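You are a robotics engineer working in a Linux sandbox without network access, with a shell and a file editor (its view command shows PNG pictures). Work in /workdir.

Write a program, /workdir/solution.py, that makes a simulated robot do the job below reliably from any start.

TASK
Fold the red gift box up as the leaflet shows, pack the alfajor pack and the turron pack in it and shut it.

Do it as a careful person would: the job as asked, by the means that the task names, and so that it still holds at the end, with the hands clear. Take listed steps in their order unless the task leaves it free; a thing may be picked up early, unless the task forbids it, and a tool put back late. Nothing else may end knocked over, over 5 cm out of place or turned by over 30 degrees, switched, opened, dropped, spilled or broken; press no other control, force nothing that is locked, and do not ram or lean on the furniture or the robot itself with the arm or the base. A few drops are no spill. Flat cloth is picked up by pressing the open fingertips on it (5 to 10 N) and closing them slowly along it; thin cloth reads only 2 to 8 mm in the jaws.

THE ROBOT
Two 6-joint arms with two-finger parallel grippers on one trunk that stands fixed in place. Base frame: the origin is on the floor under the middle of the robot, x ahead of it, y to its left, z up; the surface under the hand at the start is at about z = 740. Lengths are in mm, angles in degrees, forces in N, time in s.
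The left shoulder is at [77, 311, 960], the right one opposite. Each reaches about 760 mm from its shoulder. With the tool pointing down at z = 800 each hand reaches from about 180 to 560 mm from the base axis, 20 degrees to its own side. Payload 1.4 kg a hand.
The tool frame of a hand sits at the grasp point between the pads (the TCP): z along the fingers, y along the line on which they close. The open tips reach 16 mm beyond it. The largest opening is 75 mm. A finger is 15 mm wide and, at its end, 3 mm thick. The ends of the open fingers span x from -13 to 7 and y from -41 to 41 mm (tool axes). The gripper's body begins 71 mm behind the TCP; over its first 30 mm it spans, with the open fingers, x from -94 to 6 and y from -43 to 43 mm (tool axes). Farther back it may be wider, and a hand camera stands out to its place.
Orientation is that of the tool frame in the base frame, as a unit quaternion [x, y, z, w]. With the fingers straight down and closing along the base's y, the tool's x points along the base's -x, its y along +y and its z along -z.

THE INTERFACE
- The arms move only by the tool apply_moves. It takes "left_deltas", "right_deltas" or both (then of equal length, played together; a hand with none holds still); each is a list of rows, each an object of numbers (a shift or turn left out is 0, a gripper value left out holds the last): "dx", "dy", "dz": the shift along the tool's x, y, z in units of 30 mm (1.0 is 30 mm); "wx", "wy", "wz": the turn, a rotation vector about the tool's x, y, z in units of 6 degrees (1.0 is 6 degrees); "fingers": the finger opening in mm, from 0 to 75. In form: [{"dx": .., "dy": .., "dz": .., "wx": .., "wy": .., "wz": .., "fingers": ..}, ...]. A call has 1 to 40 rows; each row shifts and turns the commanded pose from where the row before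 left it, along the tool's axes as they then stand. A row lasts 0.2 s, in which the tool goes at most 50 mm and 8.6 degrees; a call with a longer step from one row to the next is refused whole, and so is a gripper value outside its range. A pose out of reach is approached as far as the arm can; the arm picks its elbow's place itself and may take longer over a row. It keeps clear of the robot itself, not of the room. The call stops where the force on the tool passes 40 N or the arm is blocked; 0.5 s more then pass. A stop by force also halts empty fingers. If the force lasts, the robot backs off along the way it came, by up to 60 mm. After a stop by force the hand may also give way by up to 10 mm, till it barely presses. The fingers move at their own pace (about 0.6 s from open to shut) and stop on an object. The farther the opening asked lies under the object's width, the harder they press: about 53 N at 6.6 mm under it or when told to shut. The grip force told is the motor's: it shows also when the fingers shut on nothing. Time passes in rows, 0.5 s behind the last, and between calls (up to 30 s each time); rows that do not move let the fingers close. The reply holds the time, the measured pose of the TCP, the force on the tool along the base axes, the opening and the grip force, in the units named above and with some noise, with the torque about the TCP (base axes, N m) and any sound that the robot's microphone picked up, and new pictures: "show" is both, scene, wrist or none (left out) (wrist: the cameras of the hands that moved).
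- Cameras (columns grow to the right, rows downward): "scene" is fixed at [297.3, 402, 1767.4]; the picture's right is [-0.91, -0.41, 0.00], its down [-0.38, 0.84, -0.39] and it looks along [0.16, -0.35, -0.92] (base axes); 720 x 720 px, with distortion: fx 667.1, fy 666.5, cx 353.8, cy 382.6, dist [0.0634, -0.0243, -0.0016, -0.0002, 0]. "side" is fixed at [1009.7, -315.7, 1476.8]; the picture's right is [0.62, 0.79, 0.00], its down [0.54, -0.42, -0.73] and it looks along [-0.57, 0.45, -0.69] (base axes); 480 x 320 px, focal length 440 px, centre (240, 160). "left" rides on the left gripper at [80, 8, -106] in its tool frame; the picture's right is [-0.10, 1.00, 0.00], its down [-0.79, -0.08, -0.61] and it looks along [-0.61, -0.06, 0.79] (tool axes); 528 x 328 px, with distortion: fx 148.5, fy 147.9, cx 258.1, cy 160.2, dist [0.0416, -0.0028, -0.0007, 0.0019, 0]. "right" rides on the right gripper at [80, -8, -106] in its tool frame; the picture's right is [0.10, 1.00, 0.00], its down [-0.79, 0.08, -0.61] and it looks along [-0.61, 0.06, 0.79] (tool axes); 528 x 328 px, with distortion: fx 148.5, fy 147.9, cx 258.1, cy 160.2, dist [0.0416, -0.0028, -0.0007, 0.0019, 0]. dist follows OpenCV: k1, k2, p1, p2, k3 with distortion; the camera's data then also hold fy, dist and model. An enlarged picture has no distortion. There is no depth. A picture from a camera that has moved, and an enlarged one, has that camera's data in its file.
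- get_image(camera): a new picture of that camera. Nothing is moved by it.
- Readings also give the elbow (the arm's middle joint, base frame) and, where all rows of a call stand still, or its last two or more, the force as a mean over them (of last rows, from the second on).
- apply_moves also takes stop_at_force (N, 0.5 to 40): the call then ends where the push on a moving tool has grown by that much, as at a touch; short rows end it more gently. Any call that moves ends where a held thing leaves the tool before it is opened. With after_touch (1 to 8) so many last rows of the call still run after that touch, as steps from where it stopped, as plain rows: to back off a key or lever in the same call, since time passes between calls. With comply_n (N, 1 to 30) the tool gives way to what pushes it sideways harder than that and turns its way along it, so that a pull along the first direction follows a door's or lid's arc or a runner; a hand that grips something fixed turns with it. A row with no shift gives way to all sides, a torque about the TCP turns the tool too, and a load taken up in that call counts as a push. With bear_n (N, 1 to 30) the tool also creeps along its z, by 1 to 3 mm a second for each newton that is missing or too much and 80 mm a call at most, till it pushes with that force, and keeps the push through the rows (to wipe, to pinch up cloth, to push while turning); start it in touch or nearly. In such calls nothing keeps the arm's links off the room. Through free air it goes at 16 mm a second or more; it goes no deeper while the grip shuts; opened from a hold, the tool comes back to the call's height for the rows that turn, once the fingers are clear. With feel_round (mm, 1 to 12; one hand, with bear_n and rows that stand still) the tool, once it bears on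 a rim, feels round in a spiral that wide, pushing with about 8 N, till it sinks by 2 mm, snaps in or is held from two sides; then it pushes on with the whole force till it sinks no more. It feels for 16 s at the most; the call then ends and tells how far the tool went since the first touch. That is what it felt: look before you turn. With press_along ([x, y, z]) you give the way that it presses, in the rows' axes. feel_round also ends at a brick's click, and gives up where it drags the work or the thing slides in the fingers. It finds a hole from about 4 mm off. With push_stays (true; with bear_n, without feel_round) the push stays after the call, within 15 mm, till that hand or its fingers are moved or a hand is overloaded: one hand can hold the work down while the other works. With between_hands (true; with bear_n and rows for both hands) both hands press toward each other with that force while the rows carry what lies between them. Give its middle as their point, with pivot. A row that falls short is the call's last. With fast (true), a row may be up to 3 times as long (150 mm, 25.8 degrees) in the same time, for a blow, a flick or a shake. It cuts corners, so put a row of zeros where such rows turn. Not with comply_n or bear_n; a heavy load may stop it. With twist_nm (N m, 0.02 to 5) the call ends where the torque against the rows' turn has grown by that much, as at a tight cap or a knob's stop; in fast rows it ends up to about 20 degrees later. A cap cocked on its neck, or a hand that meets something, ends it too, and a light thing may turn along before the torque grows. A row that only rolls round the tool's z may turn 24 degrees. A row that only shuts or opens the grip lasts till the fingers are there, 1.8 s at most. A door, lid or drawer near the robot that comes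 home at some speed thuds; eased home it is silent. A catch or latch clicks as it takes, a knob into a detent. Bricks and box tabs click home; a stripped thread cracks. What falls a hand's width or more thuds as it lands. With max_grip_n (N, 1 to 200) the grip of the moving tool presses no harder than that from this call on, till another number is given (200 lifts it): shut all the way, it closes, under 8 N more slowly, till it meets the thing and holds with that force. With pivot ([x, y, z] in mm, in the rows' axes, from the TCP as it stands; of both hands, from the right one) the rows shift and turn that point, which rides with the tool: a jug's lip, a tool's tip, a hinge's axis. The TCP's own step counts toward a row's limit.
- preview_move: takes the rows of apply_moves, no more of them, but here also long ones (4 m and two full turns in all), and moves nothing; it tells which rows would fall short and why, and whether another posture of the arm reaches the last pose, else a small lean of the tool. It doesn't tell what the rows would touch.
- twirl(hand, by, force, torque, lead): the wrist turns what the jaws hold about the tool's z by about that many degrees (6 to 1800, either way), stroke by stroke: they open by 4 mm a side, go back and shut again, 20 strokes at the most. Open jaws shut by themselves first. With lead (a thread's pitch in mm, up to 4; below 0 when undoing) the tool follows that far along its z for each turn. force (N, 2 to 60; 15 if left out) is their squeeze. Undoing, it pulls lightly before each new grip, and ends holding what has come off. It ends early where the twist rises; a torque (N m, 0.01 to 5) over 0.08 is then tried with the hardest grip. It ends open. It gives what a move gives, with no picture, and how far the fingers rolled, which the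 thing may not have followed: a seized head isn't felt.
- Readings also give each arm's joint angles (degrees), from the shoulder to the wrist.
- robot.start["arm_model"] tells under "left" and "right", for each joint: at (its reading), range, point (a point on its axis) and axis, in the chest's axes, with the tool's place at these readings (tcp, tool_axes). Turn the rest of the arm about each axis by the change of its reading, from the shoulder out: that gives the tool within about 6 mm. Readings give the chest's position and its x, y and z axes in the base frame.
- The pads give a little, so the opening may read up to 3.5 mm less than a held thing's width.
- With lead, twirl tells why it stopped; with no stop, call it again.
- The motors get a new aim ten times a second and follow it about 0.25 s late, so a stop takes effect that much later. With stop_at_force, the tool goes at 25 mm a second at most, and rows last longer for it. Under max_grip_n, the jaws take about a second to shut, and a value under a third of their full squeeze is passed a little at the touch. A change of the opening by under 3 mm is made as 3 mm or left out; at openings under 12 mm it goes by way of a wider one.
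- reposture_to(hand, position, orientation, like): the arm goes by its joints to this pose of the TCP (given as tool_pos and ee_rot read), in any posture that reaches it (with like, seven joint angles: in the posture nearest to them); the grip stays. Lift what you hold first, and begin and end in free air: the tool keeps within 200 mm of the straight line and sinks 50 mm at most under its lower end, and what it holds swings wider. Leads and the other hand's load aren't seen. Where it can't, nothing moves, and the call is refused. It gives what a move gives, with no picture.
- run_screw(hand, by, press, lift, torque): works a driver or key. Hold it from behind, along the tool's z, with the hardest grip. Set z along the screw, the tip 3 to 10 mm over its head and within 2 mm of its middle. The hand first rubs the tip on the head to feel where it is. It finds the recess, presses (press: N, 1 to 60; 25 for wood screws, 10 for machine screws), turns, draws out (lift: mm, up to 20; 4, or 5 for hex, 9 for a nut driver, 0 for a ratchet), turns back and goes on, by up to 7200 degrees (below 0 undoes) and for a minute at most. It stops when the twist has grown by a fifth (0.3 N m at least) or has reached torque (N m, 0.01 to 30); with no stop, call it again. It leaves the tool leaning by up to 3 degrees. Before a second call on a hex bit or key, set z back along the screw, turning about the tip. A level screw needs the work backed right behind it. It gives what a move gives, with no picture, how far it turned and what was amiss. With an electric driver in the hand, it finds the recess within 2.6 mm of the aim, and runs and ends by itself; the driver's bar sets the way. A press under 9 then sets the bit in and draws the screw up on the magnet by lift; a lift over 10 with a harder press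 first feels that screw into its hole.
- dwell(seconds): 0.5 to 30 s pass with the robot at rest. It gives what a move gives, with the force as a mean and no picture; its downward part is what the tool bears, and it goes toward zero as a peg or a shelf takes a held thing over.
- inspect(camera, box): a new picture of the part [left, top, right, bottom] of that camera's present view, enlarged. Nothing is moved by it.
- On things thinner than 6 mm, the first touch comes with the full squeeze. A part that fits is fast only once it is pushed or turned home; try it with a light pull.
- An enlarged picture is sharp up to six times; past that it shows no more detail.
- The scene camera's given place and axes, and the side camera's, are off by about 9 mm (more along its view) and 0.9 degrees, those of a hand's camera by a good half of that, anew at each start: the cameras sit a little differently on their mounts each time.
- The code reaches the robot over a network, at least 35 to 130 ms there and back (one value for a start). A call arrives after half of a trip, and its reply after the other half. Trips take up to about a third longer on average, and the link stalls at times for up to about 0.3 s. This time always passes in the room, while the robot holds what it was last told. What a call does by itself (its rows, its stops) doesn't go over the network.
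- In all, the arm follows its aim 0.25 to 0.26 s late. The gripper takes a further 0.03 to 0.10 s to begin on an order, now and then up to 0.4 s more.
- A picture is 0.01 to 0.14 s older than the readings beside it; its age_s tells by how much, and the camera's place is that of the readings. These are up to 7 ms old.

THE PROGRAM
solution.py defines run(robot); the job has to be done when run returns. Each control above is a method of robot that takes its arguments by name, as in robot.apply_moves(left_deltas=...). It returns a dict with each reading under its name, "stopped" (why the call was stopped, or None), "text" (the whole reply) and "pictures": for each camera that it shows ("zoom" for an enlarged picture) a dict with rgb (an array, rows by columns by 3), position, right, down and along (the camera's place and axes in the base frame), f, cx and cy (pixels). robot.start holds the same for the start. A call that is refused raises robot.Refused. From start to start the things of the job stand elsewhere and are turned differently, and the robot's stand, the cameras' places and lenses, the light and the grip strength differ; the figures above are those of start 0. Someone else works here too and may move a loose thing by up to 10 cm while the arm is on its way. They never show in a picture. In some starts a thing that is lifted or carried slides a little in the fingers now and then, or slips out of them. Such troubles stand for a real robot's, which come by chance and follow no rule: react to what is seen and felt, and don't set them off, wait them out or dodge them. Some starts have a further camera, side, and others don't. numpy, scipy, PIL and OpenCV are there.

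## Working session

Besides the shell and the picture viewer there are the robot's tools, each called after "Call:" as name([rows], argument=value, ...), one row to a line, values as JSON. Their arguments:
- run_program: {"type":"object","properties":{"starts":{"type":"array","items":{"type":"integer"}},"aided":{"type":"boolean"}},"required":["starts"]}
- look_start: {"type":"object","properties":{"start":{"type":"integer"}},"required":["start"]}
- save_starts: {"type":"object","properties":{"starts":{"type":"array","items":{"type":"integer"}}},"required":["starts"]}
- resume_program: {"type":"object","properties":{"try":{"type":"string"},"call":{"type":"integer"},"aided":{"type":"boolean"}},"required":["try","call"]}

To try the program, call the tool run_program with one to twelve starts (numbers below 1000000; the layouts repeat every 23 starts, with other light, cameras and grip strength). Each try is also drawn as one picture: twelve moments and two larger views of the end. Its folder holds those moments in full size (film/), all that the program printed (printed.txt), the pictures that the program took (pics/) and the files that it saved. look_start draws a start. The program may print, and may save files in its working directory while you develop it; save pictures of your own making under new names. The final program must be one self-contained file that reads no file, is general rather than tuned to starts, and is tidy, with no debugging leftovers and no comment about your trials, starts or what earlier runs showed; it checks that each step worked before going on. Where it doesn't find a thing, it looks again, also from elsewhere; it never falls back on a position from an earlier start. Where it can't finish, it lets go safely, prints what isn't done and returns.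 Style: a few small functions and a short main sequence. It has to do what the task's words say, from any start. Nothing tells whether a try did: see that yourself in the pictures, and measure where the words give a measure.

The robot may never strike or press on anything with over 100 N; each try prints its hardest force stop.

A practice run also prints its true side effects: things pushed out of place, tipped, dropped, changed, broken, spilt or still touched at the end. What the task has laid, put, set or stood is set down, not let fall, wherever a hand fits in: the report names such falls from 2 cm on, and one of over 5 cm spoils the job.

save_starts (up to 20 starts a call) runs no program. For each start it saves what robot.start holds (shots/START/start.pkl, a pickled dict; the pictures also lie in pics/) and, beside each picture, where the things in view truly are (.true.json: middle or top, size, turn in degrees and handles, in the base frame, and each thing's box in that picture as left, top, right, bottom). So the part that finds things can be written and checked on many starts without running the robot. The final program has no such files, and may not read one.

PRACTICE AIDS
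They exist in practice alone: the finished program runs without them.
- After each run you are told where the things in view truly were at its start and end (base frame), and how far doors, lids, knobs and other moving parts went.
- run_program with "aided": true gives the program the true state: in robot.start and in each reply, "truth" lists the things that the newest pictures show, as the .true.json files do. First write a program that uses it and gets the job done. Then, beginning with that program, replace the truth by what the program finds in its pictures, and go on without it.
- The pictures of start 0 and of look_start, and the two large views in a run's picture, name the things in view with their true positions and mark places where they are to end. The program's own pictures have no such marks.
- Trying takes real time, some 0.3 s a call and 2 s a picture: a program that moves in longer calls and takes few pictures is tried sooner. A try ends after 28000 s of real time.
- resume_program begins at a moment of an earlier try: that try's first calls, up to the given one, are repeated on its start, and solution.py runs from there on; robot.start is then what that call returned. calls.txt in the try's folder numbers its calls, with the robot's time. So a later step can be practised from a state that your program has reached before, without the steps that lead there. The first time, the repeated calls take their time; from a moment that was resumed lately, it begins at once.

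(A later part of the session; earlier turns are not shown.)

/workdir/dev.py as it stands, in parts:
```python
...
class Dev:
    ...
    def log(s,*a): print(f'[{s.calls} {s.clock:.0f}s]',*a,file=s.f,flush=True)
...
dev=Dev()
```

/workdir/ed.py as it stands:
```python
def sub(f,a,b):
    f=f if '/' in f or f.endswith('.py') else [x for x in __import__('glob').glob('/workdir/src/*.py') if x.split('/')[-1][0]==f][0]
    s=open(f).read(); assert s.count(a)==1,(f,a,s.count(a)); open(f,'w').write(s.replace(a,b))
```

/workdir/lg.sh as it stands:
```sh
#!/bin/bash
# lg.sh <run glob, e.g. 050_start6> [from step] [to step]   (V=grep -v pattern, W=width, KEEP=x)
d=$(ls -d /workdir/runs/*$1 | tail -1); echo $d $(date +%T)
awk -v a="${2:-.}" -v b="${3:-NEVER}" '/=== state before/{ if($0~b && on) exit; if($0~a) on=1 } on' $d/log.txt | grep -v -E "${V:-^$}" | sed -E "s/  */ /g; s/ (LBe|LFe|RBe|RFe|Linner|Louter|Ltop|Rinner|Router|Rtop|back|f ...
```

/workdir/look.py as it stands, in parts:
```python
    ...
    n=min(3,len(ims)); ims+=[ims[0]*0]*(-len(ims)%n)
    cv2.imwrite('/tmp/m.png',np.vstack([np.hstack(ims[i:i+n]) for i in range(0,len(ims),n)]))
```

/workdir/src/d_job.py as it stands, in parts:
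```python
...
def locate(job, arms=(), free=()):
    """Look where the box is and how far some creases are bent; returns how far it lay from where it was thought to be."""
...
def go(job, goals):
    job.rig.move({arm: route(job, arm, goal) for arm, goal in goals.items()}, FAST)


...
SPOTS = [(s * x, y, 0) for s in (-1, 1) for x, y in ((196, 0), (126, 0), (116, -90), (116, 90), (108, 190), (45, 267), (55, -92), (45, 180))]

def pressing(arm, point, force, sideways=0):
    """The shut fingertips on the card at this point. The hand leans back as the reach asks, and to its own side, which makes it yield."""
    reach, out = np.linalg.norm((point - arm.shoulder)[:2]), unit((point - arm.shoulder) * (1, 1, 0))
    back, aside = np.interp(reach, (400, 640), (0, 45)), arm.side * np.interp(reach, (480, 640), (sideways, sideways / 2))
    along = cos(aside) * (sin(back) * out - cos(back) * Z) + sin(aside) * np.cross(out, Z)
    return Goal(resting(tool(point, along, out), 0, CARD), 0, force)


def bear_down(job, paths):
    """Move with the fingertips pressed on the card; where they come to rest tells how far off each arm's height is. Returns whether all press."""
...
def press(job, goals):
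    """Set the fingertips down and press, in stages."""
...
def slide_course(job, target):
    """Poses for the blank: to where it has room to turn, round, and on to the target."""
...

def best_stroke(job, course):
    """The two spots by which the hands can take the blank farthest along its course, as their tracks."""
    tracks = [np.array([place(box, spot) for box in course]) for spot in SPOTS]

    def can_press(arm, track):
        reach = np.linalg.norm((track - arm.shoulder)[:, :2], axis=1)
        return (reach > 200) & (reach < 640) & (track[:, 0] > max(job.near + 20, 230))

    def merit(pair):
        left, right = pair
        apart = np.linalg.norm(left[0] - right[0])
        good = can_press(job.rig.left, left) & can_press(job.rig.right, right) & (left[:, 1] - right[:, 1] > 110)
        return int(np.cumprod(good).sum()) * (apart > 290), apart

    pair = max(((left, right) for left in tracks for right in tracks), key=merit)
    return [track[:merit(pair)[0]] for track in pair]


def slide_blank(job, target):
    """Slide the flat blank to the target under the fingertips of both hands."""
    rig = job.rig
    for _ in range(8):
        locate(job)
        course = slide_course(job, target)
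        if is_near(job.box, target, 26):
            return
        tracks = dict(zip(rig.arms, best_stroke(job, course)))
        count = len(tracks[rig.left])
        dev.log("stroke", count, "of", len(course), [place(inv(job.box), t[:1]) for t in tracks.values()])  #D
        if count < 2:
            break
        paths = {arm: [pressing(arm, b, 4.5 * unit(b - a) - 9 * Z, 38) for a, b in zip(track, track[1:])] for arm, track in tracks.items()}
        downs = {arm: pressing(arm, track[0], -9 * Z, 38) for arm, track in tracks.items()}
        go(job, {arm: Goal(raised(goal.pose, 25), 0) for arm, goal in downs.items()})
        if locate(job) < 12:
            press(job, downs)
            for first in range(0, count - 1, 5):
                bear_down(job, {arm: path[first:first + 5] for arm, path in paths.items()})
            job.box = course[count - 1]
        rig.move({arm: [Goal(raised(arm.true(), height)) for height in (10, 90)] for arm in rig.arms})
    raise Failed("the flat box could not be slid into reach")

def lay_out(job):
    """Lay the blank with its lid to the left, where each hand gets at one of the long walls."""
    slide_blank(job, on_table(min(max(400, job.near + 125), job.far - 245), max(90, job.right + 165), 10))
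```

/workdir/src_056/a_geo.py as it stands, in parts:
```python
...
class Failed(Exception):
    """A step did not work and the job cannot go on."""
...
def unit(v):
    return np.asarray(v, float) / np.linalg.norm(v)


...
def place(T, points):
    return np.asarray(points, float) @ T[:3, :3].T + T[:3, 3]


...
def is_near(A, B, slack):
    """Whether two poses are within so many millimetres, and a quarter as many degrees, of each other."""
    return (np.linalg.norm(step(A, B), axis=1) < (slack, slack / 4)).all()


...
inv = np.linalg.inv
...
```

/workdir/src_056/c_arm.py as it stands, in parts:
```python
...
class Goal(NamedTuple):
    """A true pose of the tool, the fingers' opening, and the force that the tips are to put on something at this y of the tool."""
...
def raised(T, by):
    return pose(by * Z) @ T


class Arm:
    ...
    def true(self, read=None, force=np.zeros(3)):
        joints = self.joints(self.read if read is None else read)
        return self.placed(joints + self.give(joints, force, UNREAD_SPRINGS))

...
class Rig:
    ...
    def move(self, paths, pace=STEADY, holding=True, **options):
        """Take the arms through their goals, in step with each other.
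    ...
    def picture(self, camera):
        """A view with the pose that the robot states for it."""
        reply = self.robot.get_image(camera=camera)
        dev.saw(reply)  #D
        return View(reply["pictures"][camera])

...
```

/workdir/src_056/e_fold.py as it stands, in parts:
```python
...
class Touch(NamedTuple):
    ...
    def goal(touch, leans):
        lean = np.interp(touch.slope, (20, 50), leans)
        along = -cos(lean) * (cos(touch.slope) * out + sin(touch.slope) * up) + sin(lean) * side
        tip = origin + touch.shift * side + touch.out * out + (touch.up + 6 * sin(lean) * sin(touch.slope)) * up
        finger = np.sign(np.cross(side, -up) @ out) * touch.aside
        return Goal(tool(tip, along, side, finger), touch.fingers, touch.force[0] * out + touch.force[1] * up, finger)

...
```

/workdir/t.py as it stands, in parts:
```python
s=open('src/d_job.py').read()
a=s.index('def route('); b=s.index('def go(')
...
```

```bash
cd /workdir && python3 - <<'E'
from ed import sub
s=open('src/d_job.py').read()
sub('d',s[s.index('SPOTS = '):s.index('\n\n\ndef pressing')],'''SPOTS = [(0, 267, 0), (0, -88, 0)] + [(s * x, y, 0) for x, y in ((192, 0), (126, 0), (116, -90), (116, 90), (104, 190)) for s in (-1, 1)]  # best first''')
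sub('d',s[s.index('def best_stroke'):s.index('def lay_out')],'''def best_stroke(job, course):
    """The two spots by which the hands can take the blank farthest along its course, as their tracks."""
    tracks = [np.array([place(box, spot) for box in course]) for spot in SPOTS]

    def can_press(arm, track):
        reach = np.linalg.norm((track - arm.shoulder)[:, :2], axis=1)
        return (reach > 200) & (reach < 640) & (track[:, 0] > max(job.near + 20, 230))

    def length(pair):
        left, right = (tracks[spot] for spot in pair)
        good = can_press(job.rig.left, left) & can_press(job.rig.right, right) & (left[:, 1] - right[:, 1] > 110)
        return int(np.cumprod(good).sum()) * (np.linalg.norm(left[0] - right[0]) > 280)

    pair = max(sorted(product(range(len(SPOTS)), repeat=2), key=sum), key=length)
    return [tracks[spot][:length(pair)] for spot in pair]


def slide_blank(job, target):
    """Slide the flat blank to the target under the fingertips of both hands; as these creep on the card, in short strokes."""
    rig = job.rig
    for _ in range(24):
        locate(job)
        if is_near(job.box, target, 26):
            return
        course = slide_course(job, target)[:6]
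        tracks = dict(zip(rig.arms, best_stroke(job, course)))
        count = len(tracks[rig.left])
        dev.log("stroke", count, "of", len(course), [place(inv(job.box), t[:1]) for t in tracks.values()])  #D
        if count < 2:
            break
        downs = {arm: pressing(arm, track[0], -9 * Z, 38) for arm, track in tracks.items()}
        go(job, {arm: Goal(raised(goal.pose, 25), 0) for arm, goal in downs.items()})
        if locate(job) < 12:
            press(job, downs)
            bear_down(job, {arm: [pressing(arm, b, 4.5 * unit(b - a) - 9 * Z, 38) for a, b in zip(track, track[1:])] for arm, track in tracks.items()})
            job.box = course[count - 1]
        rig.move({arm: [Goal(raised(arm.true(), height)) for height in (10, 70)] for arm in rig.arms})
    raise Failed("the flat box could not be slid into reach")


''')
E
./lg.sh 056_start15 fold_left_ears | head -42 | cut -c1-170
```

```text
/workdir/runs/056_start15 03:35:09
[121 202s] === state before fold_left_ears call 121
[122 202s] truth ([386.0, 180.0, 741.0], 5.0, 0) back=78 front=79 flap=-3
[122 202s] scene fit [390.6 191.3] 6.0 [158, 158] {'back': 73}
[123 205s] L tip [231.4 484.2 957.7] off [0.9 1.4 -2.3] F [-0.6 0. 0.7] w 0.0
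[123 205s] R tip [229.1 -481. 959.9] off [-1.4 1.9 -0.1] F [-0.3 0.8 -0.8] w 0.0
[124 208s] L tip [375.2 109.2 828.8] off [0.7 -4.7 2.8] F [-1.4 0.4 0.1] w 53.8
[125 208s] truth ([386.0, 180.0, 741.0], 5.0, 0) back=78 front=79 flap=-3
[125 208s] scene fit [391.2 189.1] 6.6 [127, 127] {'back': 73}
[126 208s] truth ([386.0, 180.0, 741.0], 5.0, 0) back=78 front=79 flap=-3
[126 208s] hand fit [391.5 195.4] 5.7 141 {'back': 75}
[127 211s] L tip [373.4 126.9 773.2] off [-0.7 -1.5 1.2] F [0.5 0. 1.6] w 2.0
[128 216s] L tip [366.4 262.1 772.7] off [0.2 -0.5 0.8] F [-0.4 -0.3 1.5] w 2.0
[129 216s] truth ([432.0, 240.0, 741.0], -77.0, 0) back=75 front=79
[131 219s] L tip [314.9 248.4 838.9] off [0.1 -1.5 0.2] F [0.5 -0.9 0.2] w 30.0
[132 222s] L tip [227.6 483.3 962.8] off [-2.9 0.4 2.8] F [-0.9 -0.1 1.5] w 30.0
[133 225s] L tip [313. 388. 803.8] off [0.5 0.6 1.1] F [-0.5 0.2 0.4] w 0.0
[133 225s] R tip [471.2 73.9 775.8] off [1.4 0.8 -0.1] F [-0.4 -0.5 0.1] w 0.0
[134 225s] truth ([432.0, 241.0, 741.0], -77.0, 0) front=79
[134 225s] scene fit [436.4 254. ] -75.7 [248, 248] {'back': 70}
[135 225s] truth ([432.0, 241.0, 741.0], -77.0, 0) front=79
[135 225s] hand fit [436.7 250.6] -76.1 193 {'back': 73}
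[136 227s] R tip [470.7 68.9 747.2] off [-0.7 0.3 1.4] F [-0.4 1. -0.1] w 0.0
[137 228s] R tip [471. 69.2 746.8] off [-0.4 0.6 1. ] F [-0.2 0.3 5.1] w 0.0
[138 229s] R tip [471.4 70.5 747.7] off [-0. 1.9 1.8] F [-0.5 0. 12.8] w 0.0
[139 230s] R tip [470.6 70.2 744.9] off [-0.8 1.6 -0.9] F [-0.1 0.2 12.7] w 0.0
[139 230s] drop [-3.4] [True, True, True]
[140 234s] L tip [387.5 301.8 768.7] off [-5.4 -1.9 -2. ] F [-0.7 0.6 -0.3] w 0.0
[141 234s] truth ([457.0, 240.0, 742.0], -84.0, 0) back=73 front=93 LFe=7
[143 240s] L tip [350.9 391.4 779.2] off [0.4 -1.7 -0.8] F [1.4 0.1 -0.3] w 0.0
[144 245s] L tip [454.3 315.9 774.9] off [0.3 -2.9 1.2] F [-0.8 -0.3 1.2] w 0.0
[145 245s] truth ([459.0, 240.0, 742.0], -84.0, 0) back=73 front=79 LFe=7
[147 252s] L tip [449.5 416.9 781.3] off [-1.3 -1.1 0.5] F [-0.3 -1.2 0.1] w 0.0
[148 253s] R tip [469.6 66.8 800.6] off [-0.1 0.4 -0.6] F [-0.1 0.7 -0.3] w 0.0
[149 255s] L tip [312.9 382.8 801.4] off [0.6 0.2 0.7] F [1.4 1.1 0.9] w 0.0
[150 255s] truth ([459.0, 240.0, 742.0], -84.0, 0) front=79 LFe=7
[150 255s] scene fit [463.7 254.2] -83.0 [211, 211] {'back': 68, 'left front ear': 75, 'left back ear': 7}
[151 255s] truth ([459.0, 240.0, 742.0], -84.0, 0) front=79 LFe=7
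[151 255s] hand fit [466. 252.7] -82.8 226 {'back': 71, 'left front ear': 75, 'left back ear': 4}
[152 258s] L tip [311.6 381.2 840.8] off [-0.7 -1.1 -0.3] F [0. 0.4 -0.4] w 0.0
[152 258s] FAILED fold_left_ears an ear is not folded in
[153 259s] L tip [310.6 380.7 840.4] off [-0.9 -0.4 -0.5] F [-0.2 0.5 0.5] w 15.0
```

```bash
cd /workdir && export OMP_NUM_THREADS=1; cat > zooms.py <<'E'
"""zooms.py run call ... : pictures that the program took at these log call numbers"""
import sys,glob,re,cv2,numpy as np,os
ims=[]
def index(run):
    calls=[l.split() for l in open(f'runs/{run}/calls.txt') if l.strip() and l.split()[0].isdigit()]
    pic=[int(c[0]) for c in calls if c[3] in('get_image','inspect')]
    fs=[f for f in sorted(glob.glob(f'runs/{run}/pics/*.png')) if not os.path.basename(f).startswith('000')]
    return dict(zip(pic[-len(fs):],fs))
for a in sys.argv[1:]:
    if 'start' in a: run=a; I=index(run); continue
    im=cv2.imread(I[int(a)]); k=528/max(im.shape[:2]); im=cv2.resize(im,None,fx=k,fy=k,interpolation=cv2.INTER_AREA)
    im=cv2.copyMakeBorder(im,0,528-im.shape[0],0,528-im.shape[1],0); cv2.putText(im,f'{run} {a}',(4,14),0,0.5,(255,255,0),1); ims.append(im)
n=min(3,len(ims)) if len(ims)!=4 else 2; ims+=[ims[0]*0]*(-len(ims)%n)
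rows=[np.hstack(ims[i:i+n]) for i in range(0,len(ims),n)]
rows=[r[:np.nonzero(r.any(axis=(1,2)))[0].max()+1] for r in rows]
cv2.imwrite('/tmp/m.png',np.vstack(rows))
E
python3 zooms.py 056_start15 134 135 141; ./lg.sh 056_start15 fold_left_ears | sed -n '43,$p' | grep -E "truth|FAIL" | cut -c1-120 | uniq -f2 | head -40; ./lg.sh 052_start15 fold_left_ears fold_right | grep -E "truth|hand fit" | cut -c1-120 | uniq -f2
```

```text
[158 266s] truth ([459.0, 240.0, 742.0], -84.0, 0) back=73 front=79 LFe=7 flap=-3
[161 271s] truth ([459.0, 240.0, 742.0], -84.0, 0) front=79 LFe=7
[168 280s] truth ([480.0, 238.0, 742.0], -90.0, 0) back=72 front=94 LFe=13
[172 292s] truth ([482.0, 239.0, 742.0], -91.0, 0) back=72 front=79 LFe=13
[177 301s] truth ([482.0, 238.0, 742.0], -91.0, 0) front=79 LFe=13
[179 304s] FAILED fold_left_ears an ear is not folded in
[185 313s] truth ([482.0, 238.0, 742.0], -91.0, 0) back=72 front=79 LFe=13 flap=-3
[189 318s] truth ([482.0, 238.0, 742.0], -91.0, 0) back=72 front=79 LFe=13
[193 324s] truth ([435.0, 247.0, 741.0], -78.0, 0) back=69 front=74 LFe=13
[198 333s] truth ([434.0, 247.0, 741.0], -77.0, 0) front=74 LFe=13
[205 341s] truth ([459.0, 247.0, 742.0], -84.0, 0) back=69 LFe=17
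[209 353s] truth ([460.0, 247.0, 742.0], -84.0, 0) back=69 front=79 LFe=17
[214 363s] truth ([460.0, 247.0, 742.0], -84.0, 0) front=79 LFe=17
[216 366s] FAILED fold_left_ears an ear is not folded in
[112 177s] truth ([396.0, 205.0, 741.0], 5.0, 0) back=76 front=78 flap=-2
[115 181s] truth ([382.0, 179.0, 745.0], 1.0, 4) back=137 front=78 LBe=-2 lid=21 RBe=-2 flap=3
[116 181s] truth ([382.0, 179.0, 745.0], 1.0, 3) back=138 front=78 LBe=-4 lid=21 RBe=-4 flap=3
[116 181s] hand fit [390.4 188.5] 3.5 5 {'back': 92}
[118 182s] truth ([372.0, 172.0, 768.0], -2.0, 26) back=136 front=78 lid=14 flap=3
[119 182s] hand fit [390.9 177.8] -0.1 4 {'back': 93}
[121 184s] truth ([370.0, 164.0, 767.0], -4.0, 25) back=136 front=78 lid=14 flap=3
[122 184s] hand fit [557.1 160.5] -4.7 2 {'back': 94}
[128 191s] truth ([379.0, 157.0, 741.0], -5.0, 0) back=79 lid=7 flap=3
[132 196s] truth ([349.0, 94.0, 741.0], -3.0, 0) back=136 front=77 lid=14 flap=4
[133 196s] hand fit [357. 106.6] -1.6 116 {'back': 142}
[135 197s] truth ([332.0, 67.0, 775.0], -4.0, 29) back=136 front=77 lid=15 flap=4
[136 197s] truth ([332.0, 67.0, 775.0], -4.0, 29) back=136 front=77 LBe=-2 lid=15 RBe=-2 flap=4
[136 197s] hand fit [349.7 66.1] -2.4 5 {'back': 118}
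[138 199s] truth ([332.0, 57.0, 778.0], -6.0, 31) back=136 front=77 Louter=-2 lid=15 flap=4
[139 199s] truth ([332.0, 57.0, 778.0], -6.0, 31) back=136 front=77 LBe=-2 Louter=-2 lid=15 RBe=-2 flap=4
[139 199s] hand fit [352. 53.4] -4.6 0 {'back': 110}
[145 206s] truth ([368.0, 76.0, 742.0], 12.0, 0) back=79 lid=7 flap=4
[149 211s] truth ([310.0, 64.0, 766.0], 10.0, 24) back=136 front=77 lid=17 flap=3
[150 211s] truth ([310.0, 64.0, 766.0], 10.0, 24) back=136 front=77 lid=18 flap=3
[150 211s] hand fit [392.9 78. ] 9.0 2 {'back': 87}
[152 212s] truth ([310.0, 64.0, 769.0], 9.0, 27) back=136 front=77 lid=16 flap=3
[153 212s] hand fit [385.2 73.5] 9.8 9 {'back': 88}
```

View /tmp/m.png

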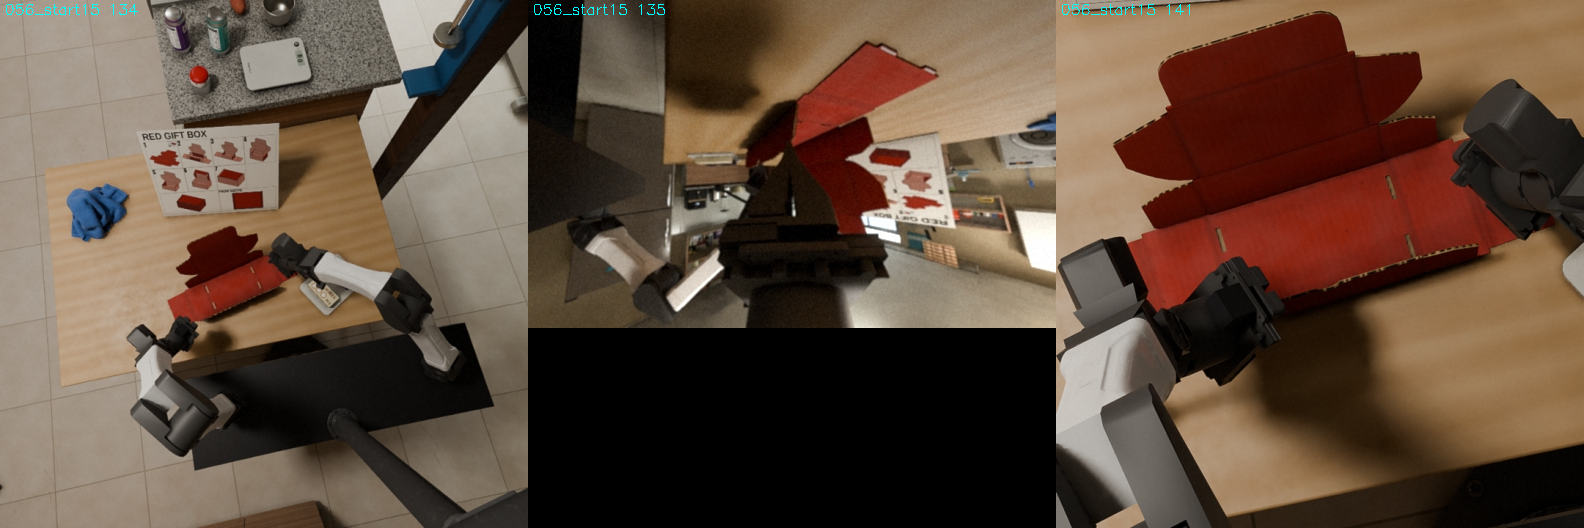

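```bash
cd /workdir && export OMP_NUM_THREADS=1; cat > ears.py <<'E'
import sys,glob,re
for d in sorted(sum((glob.glob(f'runs/{r}*') for r in sys.argv[1:]),[])):
    L=open(d+'/log.txt').read()
    out=[]
    for st in('fold_left_ears','fold_right_ears'):
        m=re.search(f'before {st}(.*?)(=== state|$)',L,re.S)
        if not m: continue
        lines=m[1].split('\n'); k=next((i for i,l in enumerate(lines) if 'drop' in l),None)
        if k is None: continue
        T=lambda l:(lambda g:(float(g[1]),float(g[2]),float(g[3])))(re.search(r'\(\[([-\d.]+), ([-\d.]+), [-\d.]+\], ([-\d.]+)',l))
        b=[l for l in lines[:k] if 'truth (' in l][-1]; a=[l for l in lines[k:] if 'truth (' in l][:3]
        F=re.search(r'F \[(.*?)\]',lines[k-1])[1].split()[-1]
        s=st[5].upper(); g=lambda l,n:(re.search(f' {n}=(-?\\d+)',l) or [0,'?'])[1]
        out.append(f"{s} y{T(b)[1]:.0f} N{F} front {g(b,'front')}>{g(a[0],'front')} ear {g(a[0],s+'Fe')} turn {T(a[0])[2]-T(b)[2]:.0f} | back {g(a[0],'back')}>{g(a[1],'back')} ear {g(a[1],s+'Be')} turn {T(a[1])[2]-T(a[0])[2]:.0f}")
    print(d[5:],' ## '.join(out))
E
python3 ears.py 050 053 056
```

```text
  File "/workdir/ears.py", line 11, in <module>
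    b=[l for l in lines[:k] if 'truth (' in l][-1]; a=[l for l in lines[k:] if 'truth (' in l][:3]
      ~~~~~~~~~~~~~~~~~~~~~~~~~~~~~~~~~~~~~~~~^^^^
IndexError: list index out of range
```

```bash
cd /workdir && ls && wc -l src/*.py && cat build.py
```

```text
build.py
cal0.pkl
cal13.pkl
cal18.pkl
clear_rows.pkl
clr.py
dev.py
ears.py
ed.py
ends.sh
err.py
exp.py
fake.py
fitclear.py
fitclear2.py
fitk.py
kin.py
lab.py
labelcases.pkl
labelref.pkl
layouts.pkl
lg.sh
lib0.py
load.py
look.py
montage.py
offs.py
ov.sh
packs.pkl
pics
pin.py
runs
shots
solution.py
src
src_050
src_053
src_055
src_056
start0
t.py
t1.py
t10.py
t11.py
t12.py
t13.py
t14.py
t15.py
t16.py
t17.py
t18.py
t19.py
t2.py
t20.py
t21.py
t22.py
t23.py
t24.py
t25.py
t26.py
t27.py
t28.py
t29.py
t3.py
t30.py
t31.py
t32.py
t33.py
t34.py
t35.py
t36.py
t37.py
t38.py
t39.py
t4.py
t40.py
t41.py
t42.py
t43.py
t5.py
t50.py
t51.py
t52.py
t53.py
t54.py
t6.py
t7.py
t8.py
t9.py
util.py
v
vis.py
x_pinch.py
zooms.py
  133 src/a_geo.py
  246 src/b_vis.py
  227 src/c_arm.py
  226 src/d_job.py
  414 src/e_fold.py
   90 src/f_pack.py
  135 src/g_lid.py
   58 src/z_main.py
 1529 total
"""build.py [final] [last=<step name>] [state.pkl ...]"""
import sys,glob
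args=sys.argv[1:]
src=''.join(open(f).read() for f in sorted(glob.glob('src/*.py')))
if 'final' in args:
    out=''.join(l for l in src.splitlines(True) if not l.rstrip().endswith('#D'))
else:
    last=next((a[5:] for a in args if a.startswith('last=')),None)
    states=[open(a,'rb').read() for a in args if a.endswith('.pkl')]
    retry=next((a[6:] for a in args if a.startswith('retry=')),'loosen_front loosen_flap')
    if retry=='all': retry=' '.join(l[4:].split('(')[0] for l in src.splitlines() if l.startswith('def '))
    first=next((a[6:] for a in args if a.startswith('first=')),None)
    out=f'FIRST={first!r}\n'+f'RETRY={retry!r}\nLAST={last!r}\nSTATES={states!r}\n'+open('dev.py').read()+src
open('solution.py','w').write(out); compile(out,'solution.py','exec'); print(len(out.splitlines()),'lines')
```

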